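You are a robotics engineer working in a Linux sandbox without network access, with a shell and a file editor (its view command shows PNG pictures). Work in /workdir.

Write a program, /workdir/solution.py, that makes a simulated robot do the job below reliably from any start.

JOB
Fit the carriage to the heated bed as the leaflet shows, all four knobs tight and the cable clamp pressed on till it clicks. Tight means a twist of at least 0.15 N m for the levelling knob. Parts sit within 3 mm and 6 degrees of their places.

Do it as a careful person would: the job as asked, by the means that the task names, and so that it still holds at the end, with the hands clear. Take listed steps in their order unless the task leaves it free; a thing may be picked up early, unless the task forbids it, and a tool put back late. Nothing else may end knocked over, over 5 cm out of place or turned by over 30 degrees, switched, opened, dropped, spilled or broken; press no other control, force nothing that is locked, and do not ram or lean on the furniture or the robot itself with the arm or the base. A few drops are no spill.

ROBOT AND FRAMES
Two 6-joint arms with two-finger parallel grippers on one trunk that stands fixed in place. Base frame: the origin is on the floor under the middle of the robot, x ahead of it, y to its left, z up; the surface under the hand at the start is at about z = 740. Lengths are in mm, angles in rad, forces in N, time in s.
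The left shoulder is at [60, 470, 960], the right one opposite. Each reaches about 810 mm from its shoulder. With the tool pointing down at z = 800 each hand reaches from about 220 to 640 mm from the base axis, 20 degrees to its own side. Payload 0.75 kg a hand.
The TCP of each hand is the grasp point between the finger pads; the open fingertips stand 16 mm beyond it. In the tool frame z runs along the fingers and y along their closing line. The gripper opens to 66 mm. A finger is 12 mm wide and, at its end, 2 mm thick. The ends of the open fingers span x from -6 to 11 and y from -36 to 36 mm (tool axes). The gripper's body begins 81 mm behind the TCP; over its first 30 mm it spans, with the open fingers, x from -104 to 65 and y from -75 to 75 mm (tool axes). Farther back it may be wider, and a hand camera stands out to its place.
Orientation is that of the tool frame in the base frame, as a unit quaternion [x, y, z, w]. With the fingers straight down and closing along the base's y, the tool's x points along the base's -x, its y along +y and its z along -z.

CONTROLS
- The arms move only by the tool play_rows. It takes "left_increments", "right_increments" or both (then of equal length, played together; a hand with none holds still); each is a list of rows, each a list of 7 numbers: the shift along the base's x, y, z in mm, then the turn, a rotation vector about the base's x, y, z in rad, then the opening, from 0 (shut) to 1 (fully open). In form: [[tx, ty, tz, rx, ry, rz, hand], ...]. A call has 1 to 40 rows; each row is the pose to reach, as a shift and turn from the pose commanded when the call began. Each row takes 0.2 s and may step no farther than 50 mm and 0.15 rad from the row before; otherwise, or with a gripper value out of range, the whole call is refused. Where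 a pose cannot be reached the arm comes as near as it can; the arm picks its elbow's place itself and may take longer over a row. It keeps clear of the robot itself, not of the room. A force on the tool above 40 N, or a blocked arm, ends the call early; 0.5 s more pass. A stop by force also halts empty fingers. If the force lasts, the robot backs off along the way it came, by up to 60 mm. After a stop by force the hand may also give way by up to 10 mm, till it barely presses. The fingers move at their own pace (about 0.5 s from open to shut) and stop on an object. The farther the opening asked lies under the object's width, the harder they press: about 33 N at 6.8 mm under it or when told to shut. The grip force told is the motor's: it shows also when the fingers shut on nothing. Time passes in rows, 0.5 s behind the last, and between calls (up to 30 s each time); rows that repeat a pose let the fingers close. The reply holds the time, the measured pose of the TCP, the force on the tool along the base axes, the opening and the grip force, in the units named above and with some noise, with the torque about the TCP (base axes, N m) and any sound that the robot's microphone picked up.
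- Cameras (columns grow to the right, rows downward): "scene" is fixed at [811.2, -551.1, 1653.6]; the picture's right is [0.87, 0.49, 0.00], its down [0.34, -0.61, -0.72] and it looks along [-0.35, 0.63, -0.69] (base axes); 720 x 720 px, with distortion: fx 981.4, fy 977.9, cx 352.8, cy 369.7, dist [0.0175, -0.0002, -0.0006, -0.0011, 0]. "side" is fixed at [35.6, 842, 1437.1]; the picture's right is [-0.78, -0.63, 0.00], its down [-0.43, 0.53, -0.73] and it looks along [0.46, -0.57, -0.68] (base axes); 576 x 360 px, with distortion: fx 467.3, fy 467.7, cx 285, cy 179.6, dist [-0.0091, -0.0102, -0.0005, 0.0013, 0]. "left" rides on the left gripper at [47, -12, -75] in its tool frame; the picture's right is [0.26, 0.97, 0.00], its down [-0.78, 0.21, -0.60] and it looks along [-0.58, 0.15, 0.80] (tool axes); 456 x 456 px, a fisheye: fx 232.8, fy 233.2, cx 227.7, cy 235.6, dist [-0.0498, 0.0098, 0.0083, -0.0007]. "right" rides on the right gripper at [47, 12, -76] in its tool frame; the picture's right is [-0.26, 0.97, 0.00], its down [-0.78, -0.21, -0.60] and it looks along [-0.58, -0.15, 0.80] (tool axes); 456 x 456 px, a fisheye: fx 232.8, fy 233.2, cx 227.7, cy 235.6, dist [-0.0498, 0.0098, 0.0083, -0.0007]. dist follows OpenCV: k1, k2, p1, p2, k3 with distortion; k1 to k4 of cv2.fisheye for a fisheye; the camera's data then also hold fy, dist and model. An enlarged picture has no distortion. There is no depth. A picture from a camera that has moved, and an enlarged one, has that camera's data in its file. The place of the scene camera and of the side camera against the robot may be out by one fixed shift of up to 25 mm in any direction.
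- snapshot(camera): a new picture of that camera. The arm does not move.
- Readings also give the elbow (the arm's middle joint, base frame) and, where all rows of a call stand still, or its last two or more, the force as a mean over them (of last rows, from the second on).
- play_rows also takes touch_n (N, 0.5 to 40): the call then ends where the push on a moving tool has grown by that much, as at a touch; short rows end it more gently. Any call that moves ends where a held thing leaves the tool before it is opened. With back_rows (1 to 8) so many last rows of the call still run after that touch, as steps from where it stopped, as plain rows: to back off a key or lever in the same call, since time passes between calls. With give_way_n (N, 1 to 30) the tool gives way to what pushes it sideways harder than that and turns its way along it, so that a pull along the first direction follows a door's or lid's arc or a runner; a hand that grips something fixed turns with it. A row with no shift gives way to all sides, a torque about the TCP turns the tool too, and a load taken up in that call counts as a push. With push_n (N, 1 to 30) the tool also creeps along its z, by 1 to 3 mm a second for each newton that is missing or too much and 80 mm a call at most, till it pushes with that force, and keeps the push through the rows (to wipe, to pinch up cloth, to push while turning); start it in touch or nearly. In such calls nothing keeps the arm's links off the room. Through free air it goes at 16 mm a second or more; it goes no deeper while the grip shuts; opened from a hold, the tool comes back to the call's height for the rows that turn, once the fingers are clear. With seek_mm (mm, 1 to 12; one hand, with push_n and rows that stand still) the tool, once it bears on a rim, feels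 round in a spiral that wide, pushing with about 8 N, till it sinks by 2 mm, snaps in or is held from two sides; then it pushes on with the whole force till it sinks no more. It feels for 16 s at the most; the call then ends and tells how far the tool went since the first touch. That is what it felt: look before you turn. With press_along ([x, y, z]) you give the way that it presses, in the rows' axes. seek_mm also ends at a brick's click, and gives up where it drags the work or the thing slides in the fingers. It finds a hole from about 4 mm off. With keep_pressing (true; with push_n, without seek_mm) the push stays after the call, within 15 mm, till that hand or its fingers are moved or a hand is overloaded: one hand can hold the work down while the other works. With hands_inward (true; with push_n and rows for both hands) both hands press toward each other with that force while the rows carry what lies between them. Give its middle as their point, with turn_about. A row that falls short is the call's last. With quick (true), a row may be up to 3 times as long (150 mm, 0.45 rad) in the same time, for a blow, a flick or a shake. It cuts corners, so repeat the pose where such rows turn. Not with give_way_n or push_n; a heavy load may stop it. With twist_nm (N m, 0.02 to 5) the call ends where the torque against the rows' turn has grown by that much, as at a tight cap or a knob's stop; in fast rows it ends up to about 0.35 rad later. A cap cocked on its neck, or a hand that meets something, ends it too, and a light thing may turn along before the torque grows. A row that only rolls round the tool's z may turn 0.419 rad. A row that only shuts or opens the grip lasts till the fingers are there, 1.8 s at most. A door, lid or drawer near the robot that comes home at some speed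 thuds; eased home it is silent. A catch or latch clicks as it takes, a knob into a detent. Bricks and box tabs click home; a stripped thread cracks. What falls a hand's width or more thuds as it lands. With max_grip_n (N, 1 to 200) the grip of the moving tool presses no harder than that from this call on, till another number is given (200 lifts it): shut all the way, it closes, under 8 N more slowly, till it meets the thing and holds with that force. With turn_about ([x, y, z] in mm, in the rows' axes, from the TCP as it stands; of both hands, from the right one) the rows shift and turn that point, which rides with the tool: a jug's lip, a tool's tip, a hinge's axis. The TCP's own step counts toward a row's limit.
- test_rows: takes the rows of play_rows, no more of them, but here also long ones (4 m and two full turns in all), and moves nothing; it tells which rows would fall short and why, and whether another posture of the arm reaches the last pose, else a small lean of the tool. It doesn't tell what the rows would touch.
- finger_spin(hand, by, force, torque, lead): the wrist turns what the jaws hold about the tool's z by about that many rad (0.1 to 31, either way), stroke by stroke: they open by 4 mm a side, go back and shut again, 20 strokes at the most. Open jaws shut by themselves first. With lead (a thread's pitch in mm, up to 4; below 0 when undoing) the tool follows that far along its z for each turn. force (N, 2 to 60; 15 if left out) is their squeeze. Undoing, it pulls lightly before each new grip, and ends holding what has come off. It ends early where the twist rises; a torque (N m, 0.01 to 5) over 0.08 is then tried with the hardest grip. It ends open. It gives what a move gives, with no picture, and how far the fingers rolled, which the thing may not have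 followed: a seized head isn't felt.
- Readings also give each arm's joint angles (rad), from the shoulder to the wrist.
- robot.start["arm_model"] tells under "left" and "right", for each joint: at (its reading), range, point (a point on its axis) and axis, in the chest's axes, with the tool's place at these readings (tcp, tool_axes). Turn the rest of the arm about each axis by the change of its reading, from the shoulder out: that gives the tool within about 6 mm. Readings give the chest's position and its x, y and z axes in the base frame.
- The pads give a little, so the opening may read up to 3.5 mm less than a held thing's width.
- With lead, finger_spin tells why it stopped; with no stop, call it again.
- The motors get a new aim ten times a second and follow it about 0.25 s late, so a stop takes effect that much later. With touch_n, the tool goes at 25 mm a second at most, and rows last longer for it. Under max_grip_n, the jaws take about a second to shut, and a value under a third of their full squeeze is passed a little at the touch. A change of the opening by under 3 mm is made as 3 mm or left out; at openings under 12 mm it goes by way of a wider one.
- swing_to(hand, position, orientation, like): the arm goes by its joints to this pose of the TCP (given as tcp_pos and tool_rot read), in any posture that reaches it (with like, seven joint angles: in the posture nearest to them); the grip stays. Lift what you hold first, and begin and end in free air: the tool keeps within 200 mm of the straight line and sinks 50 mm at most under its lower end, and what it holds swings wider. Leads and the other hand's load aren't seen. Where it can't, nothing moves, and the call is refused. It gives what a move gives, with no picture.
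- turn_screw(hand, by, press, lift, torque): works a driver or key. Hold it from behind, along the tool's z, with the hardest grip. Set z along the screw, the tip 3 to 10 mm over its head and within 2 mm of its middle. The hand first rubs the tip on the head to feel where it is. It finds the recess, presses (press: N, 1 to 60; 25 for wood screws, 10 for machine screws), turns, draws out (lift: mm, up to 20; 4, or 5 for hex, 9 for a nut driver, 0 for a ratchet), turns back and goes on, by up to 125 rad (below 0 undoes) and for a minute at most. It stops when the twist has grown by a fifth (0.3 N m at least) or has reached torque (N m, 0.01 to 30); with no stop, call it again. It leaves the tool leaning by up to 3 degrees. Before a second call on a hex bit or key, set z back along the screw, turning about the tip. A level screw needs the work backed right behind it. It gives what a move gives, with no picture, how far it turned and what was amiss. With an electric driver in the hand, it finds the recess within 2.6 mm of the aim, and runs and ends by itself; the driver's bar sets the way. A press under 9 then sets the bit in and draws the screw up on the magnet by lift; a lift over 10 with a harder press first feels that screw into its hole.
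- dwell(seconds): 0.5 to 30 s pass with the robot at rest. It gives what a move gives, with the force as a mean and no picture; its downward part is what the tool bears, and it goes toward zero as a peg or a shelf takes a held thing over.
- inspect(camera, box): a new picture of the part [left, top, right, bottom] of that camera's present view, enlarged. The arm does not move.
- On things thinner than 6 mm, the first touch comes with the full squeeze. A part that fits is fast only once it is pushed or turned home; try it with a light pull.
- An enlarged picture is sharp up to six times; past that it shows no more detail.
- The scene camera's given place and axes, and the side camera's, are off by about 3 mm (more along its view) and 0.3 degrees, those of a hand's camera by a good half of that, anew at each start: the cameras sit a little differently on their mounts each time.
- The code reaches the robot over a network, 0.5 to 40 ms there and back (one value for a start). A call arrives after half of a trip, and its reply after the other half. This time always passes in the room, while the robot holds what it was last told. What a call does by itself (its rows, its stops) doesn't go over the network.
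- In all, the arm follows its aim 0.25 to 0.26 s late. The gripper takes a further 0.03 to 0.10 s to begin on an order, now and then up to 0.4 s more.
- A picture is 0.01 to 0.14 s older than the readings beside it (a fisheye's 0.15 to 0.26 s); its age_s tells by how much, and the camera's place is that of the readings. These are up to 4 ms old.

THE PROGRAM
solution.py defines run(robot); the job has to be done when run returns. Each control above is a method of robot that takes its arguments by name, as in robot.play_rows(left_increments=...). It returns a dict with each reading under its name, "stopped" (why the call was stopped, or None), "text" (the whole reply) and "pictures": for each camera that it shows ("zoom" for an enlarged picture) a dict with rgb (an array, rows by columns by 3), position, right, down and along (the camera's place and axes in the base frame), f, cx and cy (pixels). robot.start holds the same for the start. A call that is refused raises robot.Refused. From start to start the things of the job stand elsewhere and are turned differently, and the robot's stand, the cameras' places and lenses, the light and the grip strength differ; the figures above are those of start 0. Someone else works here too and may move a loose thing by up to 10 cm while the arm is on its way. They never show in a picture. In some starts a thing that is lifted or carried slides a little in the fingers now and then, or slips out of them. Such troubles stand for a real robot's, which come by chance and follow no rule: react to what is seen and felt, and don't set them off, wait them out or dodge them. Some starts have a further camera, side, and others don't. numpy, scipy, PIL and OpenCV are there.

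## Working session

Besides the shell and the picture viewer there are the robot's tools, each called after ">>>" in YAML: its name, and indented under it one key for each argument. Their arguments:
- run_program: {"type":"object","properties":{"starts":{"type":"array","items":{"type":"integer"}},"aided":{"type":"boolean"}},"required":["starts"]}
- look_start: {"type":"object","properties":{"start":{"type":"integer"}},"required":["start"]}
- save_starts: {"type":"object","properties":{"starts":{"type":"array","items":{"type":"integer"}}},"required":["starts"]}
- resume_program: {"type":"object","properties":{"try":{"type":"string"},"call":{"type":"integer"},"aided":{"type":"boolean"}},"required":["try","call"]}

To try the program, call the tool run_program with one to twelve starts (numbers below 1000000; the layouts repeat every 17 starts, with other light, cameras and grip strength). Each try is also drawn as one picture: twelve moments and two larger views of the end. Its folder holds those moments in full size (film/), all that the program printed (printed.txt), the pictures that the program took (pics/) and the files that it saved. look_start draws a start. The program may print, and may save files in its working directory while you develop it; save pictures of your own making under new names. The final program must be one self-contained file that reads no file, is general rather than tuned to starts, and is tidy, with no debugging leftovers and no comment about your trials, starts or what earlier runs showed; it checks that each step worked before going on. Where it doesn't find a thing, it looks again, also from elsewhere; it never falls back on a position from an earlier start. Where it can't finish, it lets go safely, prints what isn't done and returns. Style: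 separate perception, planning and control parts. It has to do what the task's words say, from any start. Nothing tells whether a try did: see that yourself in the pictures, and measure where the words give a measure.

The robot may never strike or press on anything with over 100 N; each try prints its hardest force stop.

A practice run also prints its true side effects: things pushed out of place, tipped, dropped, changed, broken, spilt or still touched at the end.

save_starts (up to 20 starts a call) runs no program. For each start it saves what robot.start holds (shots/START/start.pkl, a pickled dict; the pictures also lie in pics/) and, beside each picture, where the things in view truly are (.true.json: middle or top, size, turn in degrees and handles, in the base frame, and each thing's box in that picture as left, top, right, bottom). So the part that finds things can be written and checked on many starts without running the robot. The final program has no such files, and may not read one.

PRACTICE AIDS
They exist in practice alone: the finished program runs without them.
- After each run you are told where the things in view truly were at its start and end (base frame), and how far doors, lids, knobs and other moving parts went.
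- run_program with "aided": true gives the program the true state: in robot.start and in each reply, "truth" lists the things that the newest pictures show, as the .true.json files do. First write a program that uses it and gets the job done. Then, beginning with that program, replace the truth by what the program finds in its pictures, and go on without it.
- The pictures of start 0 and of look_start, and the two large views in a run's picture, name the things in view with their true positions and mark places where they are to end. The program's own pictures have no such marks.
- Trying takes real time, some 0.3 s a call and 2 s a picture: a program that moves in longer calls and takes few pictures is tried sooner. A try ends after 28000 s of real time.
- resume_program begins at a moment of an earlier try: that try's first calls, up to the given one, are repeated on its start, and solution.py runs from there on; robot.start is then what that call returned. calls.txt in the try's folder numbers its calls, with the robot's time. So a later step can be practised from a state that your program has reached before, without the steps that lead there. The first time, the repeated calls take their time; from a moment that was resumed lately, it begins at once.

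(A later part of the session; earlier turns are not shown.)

```bash
cd /workdir && cat src/25_parts.py src/30_finding.py
```

```text
# =============================================================================
# The parts, the steps, and what is known about the table
# =============================================================================

class Kind:
    """A sort of part.

    `solids` bound it. `turns` are the yaws that leave it the same, `grips` the
    hand's yaws on it with the width there, `tips` the height of the fingertips
    above its underside, and `squeeze` the most it is gripped with (N).
    """

    def __init__(self, name, edges, solids, turns, grips, tips=4.0, squeeze=200):
        self.name, self.edges, self.turns, self.grips, self.tips, self.squeeze = name, edges, turns, grips, tips, squeeze
        self.points = np.vstack(solids)
        self.bodies = [hull(solid) for solid in solids]
        self.height = self.points[:, 2].max()
        self.radius = length(self.points[:, :2]).max()


ALL_ROUND = np.arange(24) * np.pi / 12
CARRIAGE_ARMS = [box([-113, -11, 0], [113, 11, PLATE]) @ about_z(angle) for angle in (np.pi / 4, -np.pi / 4)]

CLAMP = Kind("cable clamp", clamp_edges, [block(CLAMP_SIZE)], (0, np.pi),
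             [(quarter * np.pi / 2, CLAMP_SIZE[1 - quarter % 2]) for quarter in range(4)])
SPACER = Kind("spacer", spacer_edges, [drum(SPACER_RADIUS, 0, SPACER_HEIGHT)], ALL_ROUND,
              [(yaw, 2 * SPACER_RADIUS) for yaw in ALL_ROUND], squeeze=14)
CARRIAGE = Kind("carriage", carriage_edges, [box([-44, -44, 0], [44, 44, PLATE])] + CARRIAGE_ARMS + CARRIAGE_BLOCKS,
                (0,), [(yaw, HANDLE_SIZE[0]) for yaw in (np.pi / 2, -np.pi / 2)], tips=10.0)
KNOB = Kind("knob", knob_edges, [drum(KNOB_RADIUS + 0.6, KNOB_HUB, KNOB_HEIGHT), drum(6, 0, KNOB_HUB)], ALL_ROUND,
            [(yaw, 2 * KNOB_RADIUS) for yaw in ALL_ROUND])
SMALL_KINDS = (CLAMP, SPACER, KNOB)

BED_BODIES = [hull(box([-BED_HALF, -BED_HALF, 0], [BED_HALF, BED_HALF, BED_TOP]))]
BED_FITTINGS = [hull(box([-15, 52, 0], [15, 117, PIN_TIP + 1]))] + [hull(drum(3, 0, STUD_TIP) + stud) for stud in STUDS]

# A part's place on the bed, and the height of the pins or studs that it goes over.
Step = namedtuple("Step", "kind seat tip")
STEPS = ([Step(CLAMP, tuple(CLAMP_SITE), PIN_TIP)]
         + [Step(SPACER, tuple(stud + BED_TOP * UP), STUD_TIP) for stud in STUDS]
         + [Step(CARRIAGE, (0, 0, CARRIAGE_SEAT), STUD_TIP)]
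         + [Step(KNOB, tuple(stud + KNOB_SEAT * UP), STUD_TIP) for stud in STUDS])


class Part:
    def __init__(self, kind, where):
        self.kind, self.pose = kind, where

    @property
    def place(self):
        return self.pose[:3, 3]

    @property
    def points(self):
        return apply(self.pose, self.kind.points)

    @property
    def bodies(self):
        return carried(self.pose, self.kind.bodies)


class Bench:
    """The bed with the steps fitted to it, the loose parts, and the leaflet's body."""

    def __init__(self):
        self.bed = None
        self.fitted, self.loose, self.leaflet = [], [], []

    def seated(self, step):
        return Part(step.kind, self.bed @ pose(step.seat))

    def on_bed(self, but=None):
        fitted = [body for step in self.fitted if step is not but for body in self.seated(step).bodies]
        return carried(self.bed, BED_FITTINGS) + fitted

    def bodies(self, but=None):
        """Everything that a hand must keep clear of, except one part or step."""
        loose = [body for part in self.loose if part is not but for body in part.bodies]
        return carried(self.bed, BED_BODIES) + self.on_bed(but) + loose + self.leaflet

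    def spares(self, kind):
        return [part for part in self.loose if part.kind is kind]


# =============================================================================
# Perception: finding things
# =============================================================================

# The part of the table that belongs to this job; another kit lies to its right.
AREA_LOW, AREA_HIGH = np.array([230.0, -225.0]), np.array([800.0, 720.0])

Colours = namedtuple("Colours", "yellow red orange blue table white")
Blob = namedtuple("Blob", "middle yaw long wide whole")


def colour_masks(rgb):
    logs = np.log(cv2.GaussianBlur(rgb, (0, 0), 0.8) + 8)
    red, blue = logs[..., 0] - logs[..., 1], logs[..., 2] - logs[..., 1]
    lit, cool = rgb.max(-1) > 35, blue - red
    table = lit & (cool > 0.2) & (red < 0)
    usual = min(np.median(cool[table]), 0.55) if table.any() else 0.45
    bright = np.median(logs[..., 1][table]) if table.any() else 4.8
    warm = lit & (red > 0.3)
    return Colours(yellow=lit & (blue < -0.55) & (red < 0.3),
                   red=warm & (blue > -0.4 * red), orange=warm & (blue <= -0.4 * red),
                   blue=table & (cool > usual + 0.27), table=table,
                   white=(np.abs(cool) < 0.2) & (logs[..., 1] > bright + 0.25))


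def blobs(view, mask, z):
    """The patches of a mask, laid onto level `z`, that lie in the job's area."""
    count, labels = cv2.connectedComponents(mask.astype(np.uint8))
    found = []
    for label in np.nonzero(np.bincount(labels.ravel(), minlength=count) >= 14)[0][1:]:
        patch = labels == label
        outline = max(cv2.findContours(patch.astype(np.uint8), cv2.RETR_EXTERNAL, cv2.CHAIN_APPROX_NONE)[0], key=len)
        points = view.on_level(outline[:, 0].astype(float), z)
        middle, sides, angle = cv2.minAreaRect(points[:, :2].astype(np.float32))
        if (middle > AREA_LOW).all() and (middle < AREA_HIGH).all():
            yaw = np.radians(angle) + (sides[1] > sides[0]) * np.pi / 2
            whole = view.sees(points + 0.15 * (points - [*middle, z])).all()
            found.append((Blob(np.array(middle), yaw, max(sides), min(sides), whole), patch))
    return found


def best_fit(fits):
    return max(fits, key=lambda fit: fit.count * fit.share, default=None)


def fit_bed(views, guess, doubt, lean):
    """The bed near `guess`. Its track repeats, so it only counts once the outline and label fit."""
    reaches = [reach for reach in (12, 8, 5, 3.5) if reach < 2 * doubt] + [2.5, 2.5, 1.5, 0.8]
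    return fit_pose(views, bed_edges, guess, reaches, shift=doubt, lean=lean, spin=0.02 * doubt)


def find_bed(view, lean):
    """The bed, by its yellow label; `lean` is how far the camera may be tipped."""
    fits = []
    for label, _ in blobs(view, colour_masks(view.rgb).yellow, TABLE + BED_TOP):
        if 58 < label.long < 88 and 10 < label.wide < 28:
            for yaw in (label.yaw, label.yaw + np.pi):
                fit = fit_bed([view], standing(label.middle, yaw) @ pose([0, 72.7, 0]), 10, lean)
                fits.append(fit_bed([view], fit.pose, 5, lean))
    best = best_fit(fits)
    return best if best and best.share > 0.6 and best.count > 120 else None


def bearings_show(view, carriage):
    """How much darker the carriage is where its bearings should be than where none should."""
    spots = np.array([[-32, 23], [-32, -23], [-32, 30], [-32, -30], [32, 0]])
    here, there = (view.colours(view.project(apply(carriage, np.c_[sign * spots, np.full(5, 15.0)]))[None])
                   for sign in (1, -1))
    return there.mean() - here.mean()


def find_carriage(view, colours):
    """The carriage on the table, by its yellow handle."""
    fits = []
    for handle, _ in blobs(view, colours.yellow, TABLE + HANDLE_SIZE[2] - 3):
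        if 18 < handle.long < 48 and handle.wide > 7 and view.sees(np.r_[handle.middle, TABLE + HANDLE_SIZE[2]])[0]:
            for turn in np.radians(np.arange(-45, 45, 10)):
                fits.append(fit_pose([view], carriage_edges, standing(handle.middle, handle.yaw + turn),
                                     [9, 6, 4, 2, 1], shift=6, lean=0.01, spin=0.2))
    best = best_fit(fits)
    if not best or best.share < 0.5 or best.count < 100:
        return None
    choices = [best.pose @ pose(axes=about_z(quarter * np.pi / 2)) for quarter in range(4)]
    facing = max(choices, key=lambda choice: bearings_show(view, choice))
    return fit_pose([view], carriage_edges, facing, [2, 1], shift=3)


def good(fit, share=0.55, count=25):
    return fit is not None and fit.share >= share and fit.count >= count


def fit_standing(view, kind, guess, doubt):
    """A part that stands upright within `doubt` mm of `guess`, whichever way its lobes or sides are turned."""
    turns = {KNOB: np.arange(4) * np.pi / 24, CLAMP: (0, 0.3, -0.3)}.get(kind, (0,))
    reaches = [reach for reach in (8, 5) if reach < 1.5 * doubt] + [3, 2, 1, 0.6]
    return best_fit([fit_pose([view], kind.edges, guess @ pose(axes=about_z(turn)), reaches, doubt, 0.004, 0.15)
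                     for turn in turns])


def fit_held(views, kind, guess, width):
    """A part in the fingers, where it may have slid or tipped; a spacer is squeezed to their `width`."""
    model, spin = kind.edges, 0.1
    if kind is SPACER:
        model, spin = squeezed(model, np.interp(width, [12.2, 13.9, 15], [0.885, 0.965, 1])), 0.001
    fit = fit_pose(views, model, guess, [5, 3, 2, 1, 0.6], 3, 0.03, spin)
    if good(fit, 0.7):
        return fit
    starts = [guess @ pose([0, 0, -drop], rotation(np.multiply(axis, tip)))
              for drop in (0, 5) for axis, tip in (([0, 1, 0], -0.25), ([0, 1, 0], 0.25), ([1, 0, 0], -0.25),
                                                   ([1, 0, 0], 0.25), ([0, 0, 1], 0.26))]
    return best_fit([fit] + [fit_pose(views, model, start, [5, 3, 2, 1, 0.6], 5, 0.15, spin) for start in starts])


def coloured(colours, kind):
    return {CLAMP: colours.blue, SPACER: colours.orange, KNOB: colours.red}[kind]


def sighted_parts(view, colours):
    """Rough poses of the small parts whose colour and size show in a view."""
    parts = []
    for kind in SMALL_KINDS:
        level = TABLE + 0.6 * kind.height
        for blob, _ in blobs(view, coloured(colours, kind), level):
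            near = length(np.r_[blob.middle, level] - view.pose[:3, 3]) < 480
            sized = blob.wide > 9 and 1.2 * kind.radius < blob.long < 2 * kind.radius + 35
            if near and sized and view.sees(np.r_[blob.middle, level])[0]:
                parts.append(Part(kind, standing(blob.middle, blob.yaw)))
    return parts


def shows_gone(view, colours, part):
    """Whether the view has a clear sight of a small part's place, and its colour is not there."""
    outline = view.project(part.points)
    if length(part.place - view.pose[:3, 3]) > 400 or not view.sees(part.points).all():
        return False
    inside = cv2.fillConvexPoly(np.zeros(view.size[::-1], np.uint8), cv2.convexHull(outline.astype(np.int32)), 1) > 0
    return coloured(colours, part.kind)[inside].mean() < 0.1


LEAFLET_SLOPE, LEAFLET_HEIGHT, LEAFLET_DEPTH, LEAFLET_WIDTH = 1.96, 265.0, 200.0, 420.0


def find_leaflet(views):
    """The leaflet's body, by its foot: the straight border between the table and the white card behind it."""
    points = []
    for view in views:
        rgb, seen = view.from_above([700, 200, TABLE], 400, 2.0)
        colours = colour_masks(rgb)
        table, white = colours.table & seen, colours.white & seen
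        rows, columns = np.nonzero(table[:, :-7] & table[:, 2:-5] & white[:, 5:-2] & ~table[:, 7:] & ~white[:, 3:-4])
        points.append(np.c_[300 + 2.0 * (columns + 4), -200 + 2.0 * rows])
    points = np.vstack(points)
    points = points[(points[:, 0] > 540) & (points[:, 0] < AREA_HIGH[0])]
    best = points[:0]
    for yaw in np.radians(np.arange(-30, 31)):
        depths = points @ about_z(yaw)[:2, 0]
        for depth in np.unique(np.round(depths / 2) * 2):
            near = np.abs(depths - depth) < 3.5
            best = points[near] if near.sum() > len(best) else best
    if len(best) < 40 or np.ptp(best[:, 1]) < 100:
        return []
    slope, offset = np.polyfit(best[:, 1], best[:, 0], 1)
    low, high = np.percentile(best[:, 1], [1, 99])
    middle = (low + high) / 2
    half = max(LEAFLET_WIDTH - (high - low) / 2, LEAFLET_WIDTH / 2 + 5)
    section = (0, 0), (LEAFLET_HEIGHT / LEAFLET_SLOPE, LEAFLET_HEIGHT), (LEAFLET_DEPTH, 0)
    wedge = hull([[x, y, z] for x, z in section for y in (-half, half)])
    return carried(standing([offset + slope * middle, middle], -np.arctan(slope)), [wedge])
```

```bash
cd /workdir && cat src/40_kinematics.py src/50_planning.py src/60_arm.py
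```

```text
# =============================================================================
# Planning: the arm's joints and their calibration
# =============================================================================

JOINTS = [0, 1, 3, 4, 5, 6]
LIMIT_MARGINS = np.array([0.1, 0.1, 0.4, 1.6, 0.1, 0.15])
LEVER = np.array([1.0, 1.0, 1.0, 200.0, 200.0, 200.0])


class Chain:
    """One arm's six joints, as the robot describes them."""

    def __init__(self, model, chest):
        axes = np.array(model["axis"])[JOINTS] @ chest[:3, :3].T
        self.axes = axes / length(axes)[:, None]
        self.points = apply(chest, np.array(model["point"])[JOINTS])
        self.home = np.array(model["at"])[JOINTS]
        self.limits = np.array(model["range"])[JOINTS]
        self.tool = chest @ pose(model["tcp"], Rotation.from_matrix(np.array(model["tool_axes"]).T).as_matrix())

    def links(self, joints):
        """How each link has moved from the described posture."""
        links = [np.eye(4)]
        for axis, point, angle in zip(self.axes, self.points, joints - self.home):
            turn = rotation(axis * angle)
            links.append(links[-1] @ pose(point - turn @ point, turn))
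        return np.array(links[1:])

    def forward(self, joints):
        return self.links(joints)[-1] @ self.tool

    def slopes(self, joints):
        """The tool's pose, and its shift and turn by each joint."""
        links = self.links(joints)
        tool = links[-1] @ self.tool
        axes = np.einsum("nij,nj->ni", links[:, :3, :3], self.axes)
        points = np.einsum("nij,nj->ni", links[:, :3, :3], self.points) + links[:, :3, 3]
        return tool, np.c_[np.cross(axes, tool[:3, 3] - points), axes].T

    def solve(self, target, joints):
        """The joints that come nearest to `target`, starting from `joints`."""
        for _ in range(25):
            tool, slopes = self.slopes(joints)
            error, slopes = difference(target, tool) * LEVER, slopes * LEVER[:, None]
            if np.abs(error).max() < 0.003:
                break
            step = np.linalg.solve(slopes.T @ slopes + 4 * np.eye(6), slopes.T @ error)
            joints = joints + step * min(1.0, 0.5 / np.abs(step).max())
        return joints

    def posture(self, target):
        """Joints for `target`, elbow up and well inside their limits, or None."""
        shoulder = self.points[1]
        wrist = target[:3, 3] - target[:3, 2] * length(self.tool[:3, 3] - self.points[4]) - shoulder
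        if length(wrist) > length(self.points[2] - shoulder) + length(self.points[4] - self.points[2]):
            return None
        seed = np.array([np.arctan2(wrist[1], wrist[0]) * self.axes[0, 2], 0.5, 1.2, 0.0, 1.2, 0.0])
        tool, slopes = self.slopes(seed)
        seed[5] = difference(target, tool)[3:] @ slopes[3:, 5]
        joints = self.solve(target, seed)
        joints[5] = wrapped(joints[5])
        inside = np.minimum(joints - self.limits[:, 0], self.limits[:, 1] - joints) > LIMIT_MARGINS
        return joints if inside.all() and length(difference(target, self.forward(joints)) * LEVER) < 0.1 else None


Sight = namedtuple("Sight", "joints placed spread")


def whitener(sight):
    """Weights for the error of a pose in the camera frame, allowing for the arm's own play."""
    swing = np.eye(6)
    swing[:3, 3:] = np.cross(np.eye(3), sight.placed[:3, 3]).T
    play = swing @ np.diag([0.5] * 3 + [0.0025] * 3) ** 2 @ swing.T
    return np.linalg.inv(np.linalg.cholesky(sight.spread + play))


class Calibration:
    """What the motors do not tell: the joints' zero errors and the camera's true seat."""

    SPREADS = np.array([0.04] * 6 + [1.5] * 3 + [0.003] * 3)

    def __init__(self, chain, mount):
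        self.chain, self.given_mount = chain, mount
        self.errors = np.zeros(12)

    @property
    def offsets(self):
        return self.errors[:6]

    @property
    def mount(self):
        return moved(self.given_mount, self.errors[6:])

    def tool(self, joints):
        return self.chain.forward(joints + self.offsets)

    def camera(self, joints):
        return self.tool(joints) @ self.mount

    def adjust(self, sights, bed, doubt):
        """Fit the errors to sights of the bed, which lies flat within `doubt` mm of `bed`.

        Returns the bed's pose and each sight's misfit in sigmas.
        """
        weights = [whitener(sight) for sight in sights]
        spreads = np.r_[self.SPREADS, doubt, doubt, 1.0, doubt / 200]

        def lying(values):
            return moved(standing(bed[:2, 3], yaw_of(bed)), np.r_[values[12:15], 0, 0, values[15]])

        def misfits(scaled):
            self.errors = (scaled * spreads)[:12]
            flat = lying(scaled * spreads)
            return np.array([weight @ difference(sight.placed, inverse(self.camera(sight.joints)) @ flat)
                             for sight, weight in zip(sights, weights)])

        start = np.r_[self.errors, np.zeros(4)] / spreads
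        best = least_squares(lambda scaled: np.r_[misfits(scaled).ravel(), scaled], start,
                             loss="soft_l1", f_scale=2.0).x
        return lying(best * spreads), length(misfits(best))


# =============================================================================
# Planning: where the hand goes
# =============================================================================

CRUISE = 60.0
ROOM = 8.0
STROKE = 2.75

Grasp = namedtuple("Grasp", "tool opening width tilt")


def hand_yaw(tool):
    return np.arctan2(-tool[0, 1], tool[1, 1])


def cruising(tool, load=None):
    """The pose over `tool` at which the fingers and their load pass above everything."""
    points = np.array([[0, 0, FINGERTIP]]) if load is None else load.points
    return shifted(tool, (TABLE + CRUISE - apply(tool, points)[:, 2].min()) * UP)


def clearance(tool, opening, bodies):
    points = apply(tool, hand_points(opening))
    return gap(points, bodies), points[:, 2].min() - TABLE


def crowding(tool, opening, bodies):
    """What it costs to come so close to the bodies; no price is enough for touching them or the table."""
    room, floor = clearance(tool, opening, bodies)
    return np.inf if room < 0.5 or floor < -1.5 else (max(0.0, ROOM - room) / ROOM) ** 2


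def reaches(arm, tool, spare=3.0):
    """Whether the arm gets to a pose and to the cruising height above it, with some mm to spare."""
    outward = np.r_[(tool[:2, 3] - arm.chain.points[1, :2]), 0]
    further = shifted(tool, spare * outward / length(outward))
    return all(arm.posture(shifted(further, height * UP)) is not None for height in (CRUISE, 0))


def gripping(part, yaw, tilt=0.0, tips=None):
    """The tool's pose with the middle of its pads on the part."""
    height = (part.kind.tips if tips is None else tips) + FINGERTIP * np.cos(tilt) + 6 * np.sin(tilt)
    return hand(part.place + height * UP - 9 * np.sin(tilt) * about_z(yaw)[:, 0], yaw, tilt)


def plan_grasps(arm, part, bench, steepest):
    """The ways to take a part, best first: upright, clear of its neighbours, and with little turning."""
    bodies, options = bench.bodies(but=part), []
    for turn, width in part.kind.grips:
        yaw = yaw_of(part.pose) + turn
        for tilt in np.arange(0, steepest + 0.01, 0.05):
            tool = gripping(part, yaw, tilt)
            if reaches(arm, tool):
                turning = abs(wrapped(yaw - hand_yaw(arm.tool)))
                for play, price in ((10, 0),) if part.kind is CARRIAGE else ((15, 0), (9, 0.3)):
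                    cost = tilt + price + 0.08 * turning + crowding(tool, width + play, bodies)
                    options.append((cost, Grasp(tool, width + play, width, tilt)))
                break
    return [grasp for cost, grasp in sorted(options, key=lambda option: option[0]) if np.isfinite(cost)]


def plan_seat(arm, load, opening, step, bench):
    """The held part's pose on its seat (bed frame), turned so that the camera is over the bed; or None."""
    bodies, options = bench.bodies(), []
    for turn in step.kind.turns:
        seat = pose(step.seat, about_z(turn))
        tool = bench.bed @ seat @ inverse(load.pose)
        if reaches(arm, tool) and abs(arm.posture(tool)[5]) < STROKE:
            camera_side = tool[:3, 0] @ bench.bed[:3, :3] @ np.array(step.seat) / (length(step.seat[:2]) + 1)
            options.append((0.3 * camera_side + crowding(tool, opening, bodies), seat))
    cost, seat = min(options, key=lambda option: option[0], default=(np.inf, None))
    return seat if np.isfinite(cost) else None


def plan_fetch(arm, part, step, bench):
    """A grasp with which the part can also be fitted, or None."""
    for grasp in plan_grasps(arm, part, bench, 0.45 if part.kind in (SPACER, KNOB) else 0.3)[:6]:
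        load = Part(part.kind, inverse(grasp.tool) @ part.pose)
        if plan_seat(arm, load, grasp.opening, step, bench) is not None:
            return grasp
    return None


def plan_spot(arm, builder, load, opening, bench):
    """A free place near the hand where its load can stand, and be taken from straight above by the builder."""
    here, bodies, spots = arm.tool @ load.pose, bench.bodies(), []
    for x in np.arange(290, 560, 15):
        for y in np.arange(-110, 590, 15):
            part = Part(load.kind, standing([x, y], yaw_of(here)))
            room = gap(part.points, bodies)
            if room > 8 and part.points[:, 0].min() > 275:
                spots.append((length(part.place - here[:3, 3]) + 10 * max(0.0, 40 - room), part))
    for _, part in sorted(spots, key=lambda spot: spot[0]):
        if reaches(builder, gripping(part, 0.0), spare=12):
            for turn in (0, 0.4, -0.4, 0.8, -0.8):
                spot = part.pose @ pose(axes=about_z(turn))
                tool = spot @ inverse(load.pose)
                if reaches(arm, tool) and crowding(tool, opening, bodies) < 0.1:
                    return spot
    return None


def plan_route(arm, target, load, bench):
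    """Waypoints: up to the cruising height, across, and down. The hand turns well away from the leaflet."""
    first, last = (max(tool, cruising(tool, load), key=lambda way: way[2, 3]) for tool in (arm.tool, target))
    for back in (0, 50, 100, 150):
        ends = [shifted(tool, [min(0.0, max(-back, 400 - tool[0, 3])), 0, 0]) for tool in (first, last)]
        way = arm.straight_way(*ends, np.linspace(0, 1, 14))
        rooms = [gap(apply(tool, hand_points(FULL_OPENING)), bench.leaflet) for tool in way]
        if min(rooms) >= min(rooms[0] - 3, rooms[-1] - 3, 25):
            break
    route = [arm.tool, first, *ends, last, target]
    return [tool for before, tool in zip(route, route[1:]) if length(difference(tool, before) * LEVER) > 4]


def plan_stroke(arm, knob, opening, tips, bodies):
    """The longest range of the roll joint over which the open hand stays clear round a knob."""
    joints = arm.posture(gripping(knob, 0.0, tips=tips))
    if joints is None:
        return None
    best = run = []
    for roll in np.linspace(-STROKE, STROKE, 23):
        free = clearance(arm.calibration.tool(np.r_[joints[:5], roll]), opening, bodies)[0] > 0
        run = run + [roll] if free else []
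        best = max(best, run, key=len)
    return (best[0], best[-1]) if len(best) > 4 else None


def plan_sights(arm, view, bed, count):
    """Poses that show the bed well, in postures as unlike one another as can be."""
    marks = bed_edges(UP)[::12, POINT]
    options = []
    for x in np.arange(290, bed[0, 3] + 61, 70):
        for y in bed[1, 3] + np.arange(-320, 241, 80):
            for z, yaw, tilt in ((z, yaw, tilt) for z in (130, 210) for yaw in ALL_ROUND[::2] for tilt in (0, 0.4)):
                tool = hand([x, y, TABLE + z], yaw, tilt)
                placed = inverse(tool @ arm.calibration.mount) @ bed
                if length(placed[:3, 3]) < 430 and view.shows(apply(placed, marks)).mean() > 0.6:
                    joints = arm.posture(tool)
                    if joints is not None and abs(joints[5]) < STROKE:
                        options.append((joints * [1, 1, 1, 1, 1, 0.6], length(placed[:3, 3]), tool))
    chosen = []
    for _ in range(min(count, len(options))):
        taken = [arm.joints * [1, 1, 1, 1, 1, 0.6]] + [option[0] for option in chosen]
        chosen.append(max(options, key=lambda option: length(option[0] - taken).min() / option[1]))
    return [tool for joints, _, tool in sorted(chosen, key=lambda option: option[0][5])]


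# =============================================================================
# Control: one arm
# =============================================================================

# A joint rests off its command by its sag, give or take its friction (rad).
SAG = np.array([0, -8, -8, 0, 0, 0]) * 1e-3
FRICTION = np.array([4, 20, 9, 5, 6, 7]) * 1e-3


class Trouble(Exception):
    """A step did not work; it may be tried again."""


class Arm:
    """An arm that is steered by where its tool truly is. Its `load` is placed in the tool frame."""

    def __init__(self, robot, side):
        self.robot, self.side = robot, side
        start = robot.start
        chest = pose(start["chest position"], np.array(start["chest axes"], float).T)
        self.chain = Chain(start["arm_model"][side], chest)
        self.heard = []
        self._read(start)
        self.aim = self.chain.forward(self.joints)
        self.calibration = Calibration(self.chain, inverse(self.aim) @ camera_pose(start["pictures"][side]))
        self.calibrated = False
        self.opening = FULL_OPENING
        self.load = self.grasp = None

    # Readings

    def _read(self, reply):
        """Take in a reply; the tool's finer reading refines the rounded joint angles."""
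        self.reply = reply
        self.width = reply[self.side + "_grip_width"]
        if reply.get("heard"):
            self.heard.append(str(reply["heard"]))
        joints = np.array(reply[self.side + "_joint angles"])[JOINTS]
        told = pose(reply[self.side + "_tcp_pos"], Rotation.from_quat(reply[self.side + "_tool_rot"]).as_matrix())
        tool, slopes = self.chain.slopes(joints)
        sigmas = np.array([0.05] * 3 + [6e-4] * 3 + [3e-4] * 6)
        self.joints = joints + np.linalg.lstsq(np.vstack([slopes, np.eye(6)]) / sigmas[:, None],
                                               np.r_[difference(told, tool), np.zeros(6)] / sigmas, rcond=None)[0]

    @property
    def tool(self):
        return self.calibration.tool(self.joints)

    @property
    def held(self):
        return Part(self.load.kind, self.tool @ self.load.pose)

    @property
    def lag(self):
        return self.chain.solve(self.aim, self.joints) - self.joints

    @property
    def bearing_down(self):
        """How far (mm) the command lies under the tool."""
        return self.chain.forward(self.joints)[2, 3] - self.aim[2, 3]

    def posture(self, target):
        joints = self.chain.posture(target)
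        return None if joints is None else joints - self.calibration.offsets

    def _joints_for(self, target):
        """Like `posture`, but also at the edge of the arm's range, next to where it stands."""
        joints, offsets = self.posture(target), self.calibration.offsets
        return self.chain.solve(target, self.joints + offsets) - offsets if joints is None else joints

    def straight_way(self, first, last, shares):
        """Poses on the line between two poses, turning as the joints do."""
        start, end = self._joints_for(first), self._joints_for(last)
        return [pose(first[:3, 3] + share * (last[:3, 3] - first[:3, 3]),
                     self.calibration.tool(start + share * (end - start))[:3, :3]) for share in shares]

    # Pictures

    def _view(self, picture, fingers):
        told = camera_pose(picture) @ inverse(self.calibration.given_mount)
        self.joints = self.chain.solve(told, self.joints)
        blockers = carried(inverse(self.calibration.mount), finger_bodies(self.width)) if fingers else []
        return View(picture, self.calibration.camera(self.joints), blockers)

    def look(self):
        return self._view(self.robot.snapshot(camera=self.side)["pictures"][self.side], True)

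    def look_closely(self, view, points, fingers=True):
        """An enlargement of the part of `view` that holds `points`."""
        pixels = np.clip(view.project(points), 0, view.size)
        half = np.clip(0.6 * np.ptp(pixels, axis=0).max(), 38, 150)
        middle = np.clip((pixels.min(0) + pixels.max(0)) / 2, half, view.size - half)
        area = [int(value) for value in np.r_[middle - half, middle + half]]
        return self._view(self.robot.inspect(camera=self.side, box=area)["pictures"]["zoom"], fingers)

    # Motion

    def play(self, aims, **options):
        """Command poses, in the motors' own terms. Tells whether all were played."""
        for first in range(0, len(aims), 40):
            rows = [[*map(float, difference(aim, self.aim)), float(self.opening / FULL_OPENING)]
                    for aim in aims[first:first + 40]]
            self._read(self.robot.play_rows(**{self.side + "_increments": rows}, **options))
            self.aim = aims[first:first + 40][-1]
            if self.reply["stopped"] or "out of reach" in self.reply["text"]:
                self.relax()
                return False
        return True

    def relax(self):
        """Command the pose the arm stands in. Rows only add to the command, so this is what makes it known."""
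        self.aim = self.chain.forward(self.joints + SAG)
        try:
            self._read(self.robot.swing_to(hand=self.side, position=self.aim[:3, 3].tolist(),
                                           orientation=Rotation.from_matrix(self.aim[:3, :3]).as_quat().tolist(),
                                           like=np.insert(self.joints, 2, 0.0).tolist()))
        except self.robot.Refused:
            self.aim = self.chain.forward(self.joints)

    def move(self, target, speed=150.0):
        """Go straight to `target` through free air, starting and stopping gently."""
        joints, lag, offsets = self.joints, self.lag, self.calibration.offsets
        change = self._joints_for(target) - joints
        way = np.clip(change / 0.01, -1, 1)
        end_lag = lag + np.abs(way) * (SAG + 0.7 * FRICTION * np.sign(way) - lag)
        distance, turn = length(target[:3, 3] - self.tool[:3, 3]), np.abs(change) @ [1, 0.4, 0.4, 1, 0.4, 1]
        count = int(1.6 * max(distance / (0.2 * speed), turn / 0.13)) + 2
        shares = (1 - np.cos(np.linspace(0, np.pi, count + 1)[1:])) / 2
        aims = []
        for share, waypoint in zip(shares, self.straight_way(self.tool, target, shares)):
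            joints = self.chain.solve(waypoint, joints + offsets) - offsets
            aims.append(self.chain.forward(joints + lag + np.sqrt(share) * (end_lag - lag)))
        if not self.play(aims + aims[-1:] * 2):
            raise Trouble("the arm was stopped on its way")

    def nudge(self, step):
        """Shift and turn the command by a small step."""
        step = np.r_[step, np.zeros(6 - len(step))]
        rows = int(max(length(step[:3]) / 2.5, length(step[3:]) / 0.05)) + 1
        aims = [moved(self.aim, step * (row + 1) / rows) for row in range(rows)]
        if not self.play(aims + aims[-1:]):
            raise Trouble("the arm met something")

    def settle(self, target, across, upright=1.0, turn=0.015):
        """Sink to `target` down a narrowing funnel, in steps small enough for the joints' friction."""
        for attempt in range(30):
            error = difference(target, self.tool)
            off, height, twist, slack = length(error[:2]), -error[2], length(error[3:]), max(1, attempt / 12)
            if off < across * slack and twist < turn * slack and -upright * slack - 1 < height < upright * slack:
                return
            step = 0.5 * error
            step[:2] *= off > 0.6 * across
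            step[3:] *= twist > 0.6 * turn
            step[2] *= height < -upright - 1 or (height > upright and off < across * slack + 0.25 * height)
            self.nudge(np.clip(step, -8, 8))
        raise Trouble("the hand does not get to its place")

    def lower(self, entry, depth, gate=np.inf, pace=1.2):
        """Sink the load steadily along the upright through `entry`, till it is `depth` mm past it or bears on something.

        Joints that keep moving do not jump. The load stays out if it comes to
        the entry more than `gate` mm off; the answer tells whether it went on.
        """
        lever = self.load.kind.radius if len(self.load.kind.turns) < 3 else 0.0
        free = self.bearing_down
        for _ in range(80):
            error = difference(entry, self.held.pose)
            past = error[2]
            if past < -1.5:
                free = max(free, self.bearing_down)
            if past >= depth or self.bearing_down > max(free, 0) + 7:
                break
            if -2.5 < past < 0 and length(error[:2]) + 0.7 * lever * abs(error[5]) > gate:
                return False
            gains = np.array([0.25, 0.25, 0, 0.25 * (past < -7), 0.25 * (past < -7), 0.4 * (lever > 0)])
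            self.nudge(gains * error - np.r_[pace * UP, 0, 0, 0])
        return True

    def press(self, force):
        if self.play([self.aim] * 8, push_n=force, press_along=[0, 0, -1]):
            self.relax()

    def roll(self, to, pace=0.4, **options):
        """Turn only the last joint. Tells whether it got there."""
        by = self.joints[5] + self.lag[5] - to
        count = int(abs(by) / pace) + 1
        aims = [self.aim @ pose(axes=about_z(by * (row + 1) / count)) for row in range(count)]
        return self.play(aims + aims[-1:], **options)

    def set_opening(self, opening, **options):
        self.opening = float(np.clip(opening, 0, FULL_OPENING))
        self.play([self.aim] * 3, **options)
```

```bash
cd /workdir && cat src/70_job.py
```

```text
# =============================================================================
# Control: the job
# =============================================================================

PARKS = {"left": hand([330, 540, 1000]), "right": hand([260, -400, 1020])}
BED_LOOKOUTS = [hand([430, 290, 970]), hand([340, 190, 970]), hand([400, 400, 970], 0.5), hand([330, 300, 990], -0.8)]
# The first three cover the table; the others show what the fingers or another part hid.
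LOOKOUTS = [hand([370, 490, 950]), hand([440, 150, 930], -0.4, 0.3), hand([330, 60, 950], -0.2),
            hand([340, 20, 920], -1.2, 0.3), hand([450, 120, 900], 0.9), hand([480, 300, 930], -1.4, 0.2),
            hand([330, 280, 950], 0.2), hand([480, 500, 930], 0.9, 0.2)]
TRIES = 6
HOVER = 14.0
TURNING_OPENING, TURNING_TIPS = 50.0, 6.5
TIGHT = 0.2


class Job:
    def __init__(self, robot):
        self.left, self.right = Arm(robot, "left"), Arm(robot, "right")
        self.bench = Bench()
        self.fastened = []

    def run(self):
        self.prepare()
        for step in STEPS:
            if step not in self.bench.fitted:
                self.insist(self.fit, step)
            if step.kind in (CLAMP, KNOB) and step not in self.fastened:
                self.insist(self.click if step.kind is CLAMP else self.tighten, step)
                self.fastened.append(step)

    def prepare(self):
        for arm in (self.right, self.left):
            arm.relax()
        self.right.move(PARKS["right"])
        self.find_bed()
        self.calibrate(self.left)
        self.survey()

    def insist(self, action, step):
        """Do a step; after a mishap, empty the hands, look the table over and try again."""
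        for attempt in range(TRIES):
            try:
                if attempt:
                    self.withdraw()
                    self.find_bed()
                    self.survey()
                return action(step, attempt > 0)
            except Trouble as trouble:
                print(f"{step.kind.name}: {trouble}")
        raise Trouble(f"the {step.kind.name} could not be fitted")

    def withdraw(self):
        for arm in (self.right, self.left):
            if arm.load is not None and self.holds(arm):
                self.put_down(arm)
            elif arm.opening == 0:
                self.release(arm)
        self.travel(self.right, PARKS["right"])

    def undone(self):
        return ([f"{step.kind.name} not fitted" for step in STEPS if step not in self.bench.fitted]
                + [f"{step.kind.name} not fastened" for step in self.bench.fitted
                   if step.kind in (CLAMP, KNOB) and step not in self.fastened])

    # Looking

    def find_bed(self):
        arm = self.left
        for lookout in BED_LOOKOUTS:
            self.travel(arm, lookout)
            view = arm.look()
            if arm.calibrated and self.refit_bed(view):
                return
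            fit = find_bed(view, 0.01 if arm.calibrated else 0.08)
            if fit:
                self.bench.bed = fit.pose
                return
        raise Trouble("the bed is not to be seen")

    def refit_bed(self, view, held=()):
        """Follow the bed, which slides easily. Tells whether it was seen."""
        bench = self.bench
        view = view.past(bench.on_bed() + list(held))
        for doubt in (3, 10):
            fit = fit_bed([view], standing(bench.bed[:2, 3], yaw_of(bench.bed)), doubt, 0.01)
            fit = fit_bed([view], fit.pose, 1.5, 0.01)
            if good(fit, 0.6, 100):
                bench.bed = fit.pose
                return True
        return False

    def calibrate(self, arm):
        """Learn the arm's errors from sights of the bed. The left arm's frame is the one that counts."""
        bed, doubt, sights = self.bench.bed, 30 if arm is self.left else 6, []
        for target in plan_sights(arm, arm.look(), bed, 10):
            self.travel(arm, target)
            view = arm.look()
            fit = fit_bed([view], fit_bed([view], bed, 10, 0.05).pose, 3, 0.05)
            if not good(fit, 0.75, 150):
                fit = find_bed(view, 0.08)
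            if good(fit, 0.6, 120) and length(fit.pose[:3, 3] - view.pose[:3, 3]) > 260:
                fit = fit_bed([arm.look_closely(view, apply(fit.pose, STUDS))], fit.pose, 2, 0.05)
            if good(fit, 0.6, 120):
                sights.append(Sight(arm.joints, inverse(view.pose) @ fit.pose, fit.spread))
                bed, misfits = arm.calibration.adjust(sights, bed if arm is self.left else self.bench.bed, doubt)
        sights = [sight for sight, misfit in zip(sights, misfits) if misfit < 7] if sights else []
        if len(sights) < 5:
            raise Trouble(f"the {arm.side} arm sees too little of the bed")
        bed, _ = arm.calibration.adjust(sights, bed, doubt)
        arm.calibrated = True
        if arm is self.left:
            self.bench.bed = bed

    def survey(self):
        """Look the table over till the leaflet and all the parts still needed are known."""
        arm, bench, views = self.left, self.bench, []
        needed = [step.kind for step in STEPS if step not in bench.fitted]
        for lookout in LOOKOUTS:
            self.travel(arm, lookout)
            views.append(arm.look())
            bench.leaflet = find_leaflet(views) or bench.leaflet
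            self.notice(arm, views[-1])
            if len(views) >= 3 and bench.leaflet and all(len(bench.spares(k)) >= needed.count(k) for k in needed):
                return

    def notice(self, arm, view):
        """Bring the loose parts up to date with a view."""
        bench, colours = self.bench, colour_masks(view.rgb)
        view = view.past(bench.on_bed() + bench.leaflet)
        bench.loose = [part for part in bench.loose if part.kind is CARRIAGE or not shows_gone(view, colours, part)]
        for rough in sighted_parts(view, colours):
            known = min(bench.spares(rough.kind), key=lambda part: length(part.place - rough.place), default=None)
            if known is None or length(known.place - rough.place) > 5 + length(rough.place - view.pose[:3, 3]) / 40:
                fit = fit_standing(arm.look_closely(view, rough.points), rough.kind, rough.pose, 8)
                if good(fit):
                    self.record(Part(rough.kind, fit.pose))
        if not bench.spares(CARRIAGE) and all(step.kind is not CARRIAGE for step in bench.fitted):
            fit = find_carriage(view, colours)
            if fit:
                self.record(Part(CARRIAGE, fit.pose))

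    def record(self, seen):
        for part in self.bench.spares(seen.kind):
            if length(part.place - seen.place) < seen.kind.radius + 7:
                part.pose = seen.pose
                return
        self.bench.loose.append(seen)

    def measure(self, arm, view, part, doubt):
        """Fit a standing part in an enlargement. Tells whether it is there."""
        fit = fit_standing(arm.look_closely(view, part.points), part.kind, part.pose, doubt)
        if good(fit):
            part.pose = fit.pose
        return good(fit)

    def measure_load(self, arm, view):
        """See how the load lies in the fingers now."""
        kind = arm.load.kind
        if not self.holds(arm):
            raise Trouble("it is no longer in the fingers")
        views = [arm.look_closely(view, arm.held.points, fingers=kind is CARRIAGE)]
        fit = fit_held(views, kind, arm.held.pose, arm.width)
        if not good(fit, 0.5):
            raise Trouble("it lies askew in the fingers")
        arm.load.pose = inverse(arm.tool) @ fit.pose

    def see_seated(self, step):
        """The part of a step, if it shows on its pins or studs from above or from two more sides."""
        arm, bench = self.left, self.bench
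        for turn in (None, 0.0, 1.2, -1.2):
            if turn is not None:
                tool = gripping(bench.seated(step), turn)
                if not reaches(arm, tool, spare=0):
                    continue
                arm.opening = FULL_OPENING
                self.travel(arm, shifted(cruising(tool), 10 * UP))
            view = arm.look()
            part = bench.seated(step)
            self.refit_bed(view, part.bodies)
            part = bench.seated(step)
            part.pose = shifted(part.pose, 3 * UP * (step.kind is KNOB))
            if self.measure(arm, view, part, 5):
                off = apply(inverse(bench.bed), part.place) - step.seat
                if length(off[:2]) < 2.5 and -4 < off[2] < (9 if step.kind is KNOB else 3.5):
                    return part
        return None

    # Handling

    def travel(self, arm, target):
        for waypoint in plan_route(arm, target, arm.load, self.bench):
            arm.move(waypoint)

    @staticmethod
    def holds(arm):
        return arm.grasp.width - 6 < arm.width < arm.grasp.width + 4

    @staticmethod
    def close_on(arm, grasp, squeeze=200):
        """Come down round a thing from above and grip it."""
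        over = shifted(grasp.tool, 22 * UP)
        if arm.tool[2, 3] > over[2, 3]:
            arm.move(over, 70)
        arm.settle(grasp.tool, across=0.9)
        arm.grasp = grasp
        arm.set_opening(0, max_grip_n=squeeze)
        if not Job.holds(arm):
            raise Trouble("the fingers did not take it")

    def release(self, arm):
        arm.relax()
        arm.set_opening(arm.grasp.opening)
        arm.load = None
        self.travel(arm, cruising(arm.tool))

    def pick(self, arm, part, plan):
        """Take a part, measured afresh from above it; `plan` gives the grasp for where it lies."""
        grasp = plan()
        for _ in range(4):
            arm.opening = grasp.opening
            self.travel(arm, cruising(grasp.tool))
            view = arm.look()
            self.notice(arm, view)
            if part not in self.bench.loose or not self.measure(arm, view, part, 8):
                self.bench.loose = [other for other in self.bench.loose if other is not part]
                raise Trouble("it is not where it was seen")
            looked_from, grasp = grasp.tool, plan()
            if grasp is None:
                raise Trouble("there is no way to grip it")
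            change = difference(grasp.tool, looked_from)
            if length(change[:3]) < 12 and length(change[3:]) < 0.3:
                break
        arm.opening = grasp.opening
        self.travel(arm, cruising(grasp.tool))
        self.close_on(arm, grasp, part.kind.squeeze)
        if part.kind is SPACER:
            part.pose = pose(part.place, about_z(hand_yaw(arm.tool)))
        self.bench.loose.remove(part)
        arm.load = Part(part.kind, inverse(arm.tool) @ part.pose)
        arm.load.pose[1, 3] = 0
        self.travel(arm, cruising(arm.tool, arm.load))
        self.measure_load(arm, arm.look())

    def put_down(self, arm):
        spot = plan_spot(arm, self.left, arm.load, arm.grasp.opening, self.bench)
        if spot is None:
            raise Trouble("there is no room to put it down")
        self.travel(arm, shifted(spot @ inverse(arm.load.pose), HOVER * UP))
        arm.lower(spot, 0.5)
        self.bench.loose.append(Part(arm.load.kind, standing(arm.held.place, yaw_of(arm.held.pose))))
        self.release(arm)

    def bring_near(self, part):
        """Move a part to where the left hand takes it from straight above, with the arm that reaches it better."""
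        def best_grasp(arm):
            return next(iter(plan_grasps(arm, part, self.bench, 0.7)), None)

        grasps = {arm: best_grasp(arm) for arm in (self.left, self.right)}
        tilts = {arm: grasp.tilt + 0.15 * (arm is self.right) for arm, grasp in grasps.items() if grasp}
        if not tilts:
            raise Trouble("neither hand gets at it")
        arm = min(tilts, key=tilts.get)
        if arm is self.right:
            self.travel(self.left, PARKS["left"])
            if not arm.calibrated:
                self.calibrate(arm)
            if best_grasp(arm) is None:
                raise Trouble("the right hand does not get at it")
        self.pick(arm, part, lambda: best_grasp(arm))
        self.put_down(arm)
        self.travel(self.right, PARKS["right"])

    def fetch(self, step):
        """Take the nearest suitable part in the left hand."""
        arm, bench = self.left, self.bench
        for _ in range(3):
            spares = sorted(bench.spares(step.kind), key=lambda part: length(part.place - arm.chain.points[1]))
            if not spares:
                raise Trouble("none is to be seen")
            for part in spares:
                if plan_fetch(arm, part, step, bench):
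                    return self.pick(arm, part, lambda: plan_fetch(arm, part, step, bench))
            self.bring_near(spares[0])
        raise Trouble("there is no way to grip it")

    # The steps

    def fit(self, step, again):
        if not (again and self.see_seated(step)):
            self.fetch(step)
            self.land(step)
            self.release(self.left)
            if not self.see_seated(step):
                raise Trouble("it did not stay on")
        self.bench.fitted.append(step)

    def land(self, step):
        """Lower the load over its pins or studs; go up and aim again if it does not enter."""
        arm, bench, rise = self.left, self.bench, step.tip - step.seat[2]

        def entry(height=0.0):
            return bench.bed @ shifted(seat, (rise + height) * UP)

        def measured_error():
            view = arm.look()
            self.measure_load(arm, view)
            if not self.refit_bed(view, arm.held.bodies):
                raise Trouble("the bed is not where it was seen")
            return difference(entry(), arm.held.pose)

        for _ in range(8):
            seat = plan_seat(arm, arm.load, arm.grasp.opening, step, bench)
            if seat is None:
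                raise Trouble("it cannot be fitted as it is held")
            self.travel(arm, entry(HOVER + 12) @ inverse(arm.load.pose))
            arm.settle(entry(HOVER) @ inverse(arm.load.pose), across=1.5, upright=2.0, turn=0.02)
            error = measured_error()
            if length(error[:2]) > 4 or length(error[3:]) > 0.05 or error[2] > -8:
                continue
            if arm.lower(entry(), 4.5, gate=1.1):
                error = measured_error()
                if error[2] > 2.5 and length(error[:2]) < 1.6:
                    if step.kind is not KNOB:
                        arm.lower(entry(), rise - 1.5, pace=2.4 if rise > 10 else 1.2)
                    return
        raise Trouble("it does not go on")

    def reach_seated(self, step, opening, tips, again):
        """Hover upright over a part that is on the bed. Returns the part."""
        arm = self.left
        if again:
            self.travel(arm, cruising(gripping(self.bench.seated(step), 0.0)))
        part = self.see_seated(step)
        if part is None:
            self.bench.fitted.remove(step)
            raise Trouble("it is no longer on")
        arm.opening = opening
        return part

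    def click(self, step, again):
        """Press the clamp home, harder each time, till it is heard to snap in."""
        arm = self.left
        if any("snap" in sound for sound in arm.heard):
            return
        clamp = self.reach_seated(step, CLAMP_SIZE[0] + 15, 6, again)
        grasp = Grasp(gripping(clamp, yaw_of(self.bench.bed) + np.pi / 2, tips=6), arm.opening, CLAMP_SIZE[0], 0.0)
        self.travel(arm, cruising(grasp.tool))
        self.close_on(arm, grasp)
        for force in (16, 23, 30):
            arm.press(force)
            if any("snap" in sound for sound in arm.heard):
                return self.release(arm)
        raise Trouble("it did not click")

    def tighten(self, step, again):
        """Turn a knob down stroke by stroke, centring on it afresh each time, till it resists."""
        arm, bench = self.left, self.bench
        knob = self.reach_seated(step, TURNING_OPENING, TURNING_TIPS, again)
        stroke = plan_stroke(arm, knob, arm.opening, TURNING_TIPS, bench.bodies(but=step))
        if stroke is None:
            raise Trouble("there is no room to turn it")
        self.travel(arm, cruising(gripping(knob, hand_yaw(arm.tool))))
        for _ in range(int(75 / (stroke[1] - stroke[0]))):
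            arm.roll(stroke[1])
            tool = gripping(knob, hand_yaw(arm.tool), tips=TURNING_TIPS)
            self.close_on(arm, Grasp(tool, TURNING_OPENING, 2 * KNOB_RADIUS, 0.0))
            left = knob.place[2] - bench.seated(step).place[2]
            resisted = not arm.roll(stroke[0], 0.4 if left > 2.2 else 0.1, twist_nm=TIGHT)
            arm.set_opening(TURNING_OPENING)
            if not self.measure(arm, arm.look(), knob, 4):
                raise Trouble("it is not where it was turned")
            if resisted and knob.place[2] - bench.seated(step).place[2] < 2:
                return self.travel(arm, cruising(arm.tool))
        raise Trouble("it does not get tight")


def run(robot):
    job = Job(robot)
    for action in (job.run, job.withdraw, lambda: job.travel(job.left, PARKS["left"])):
        try:
            action()
        except (Trouble, robot.Refused) as trouble:
            print(f"Stopped: {trouble}")
    print("Not done: " + ", ".join(job.undone()) if job.undone() else "The carriage is fitted.")
```

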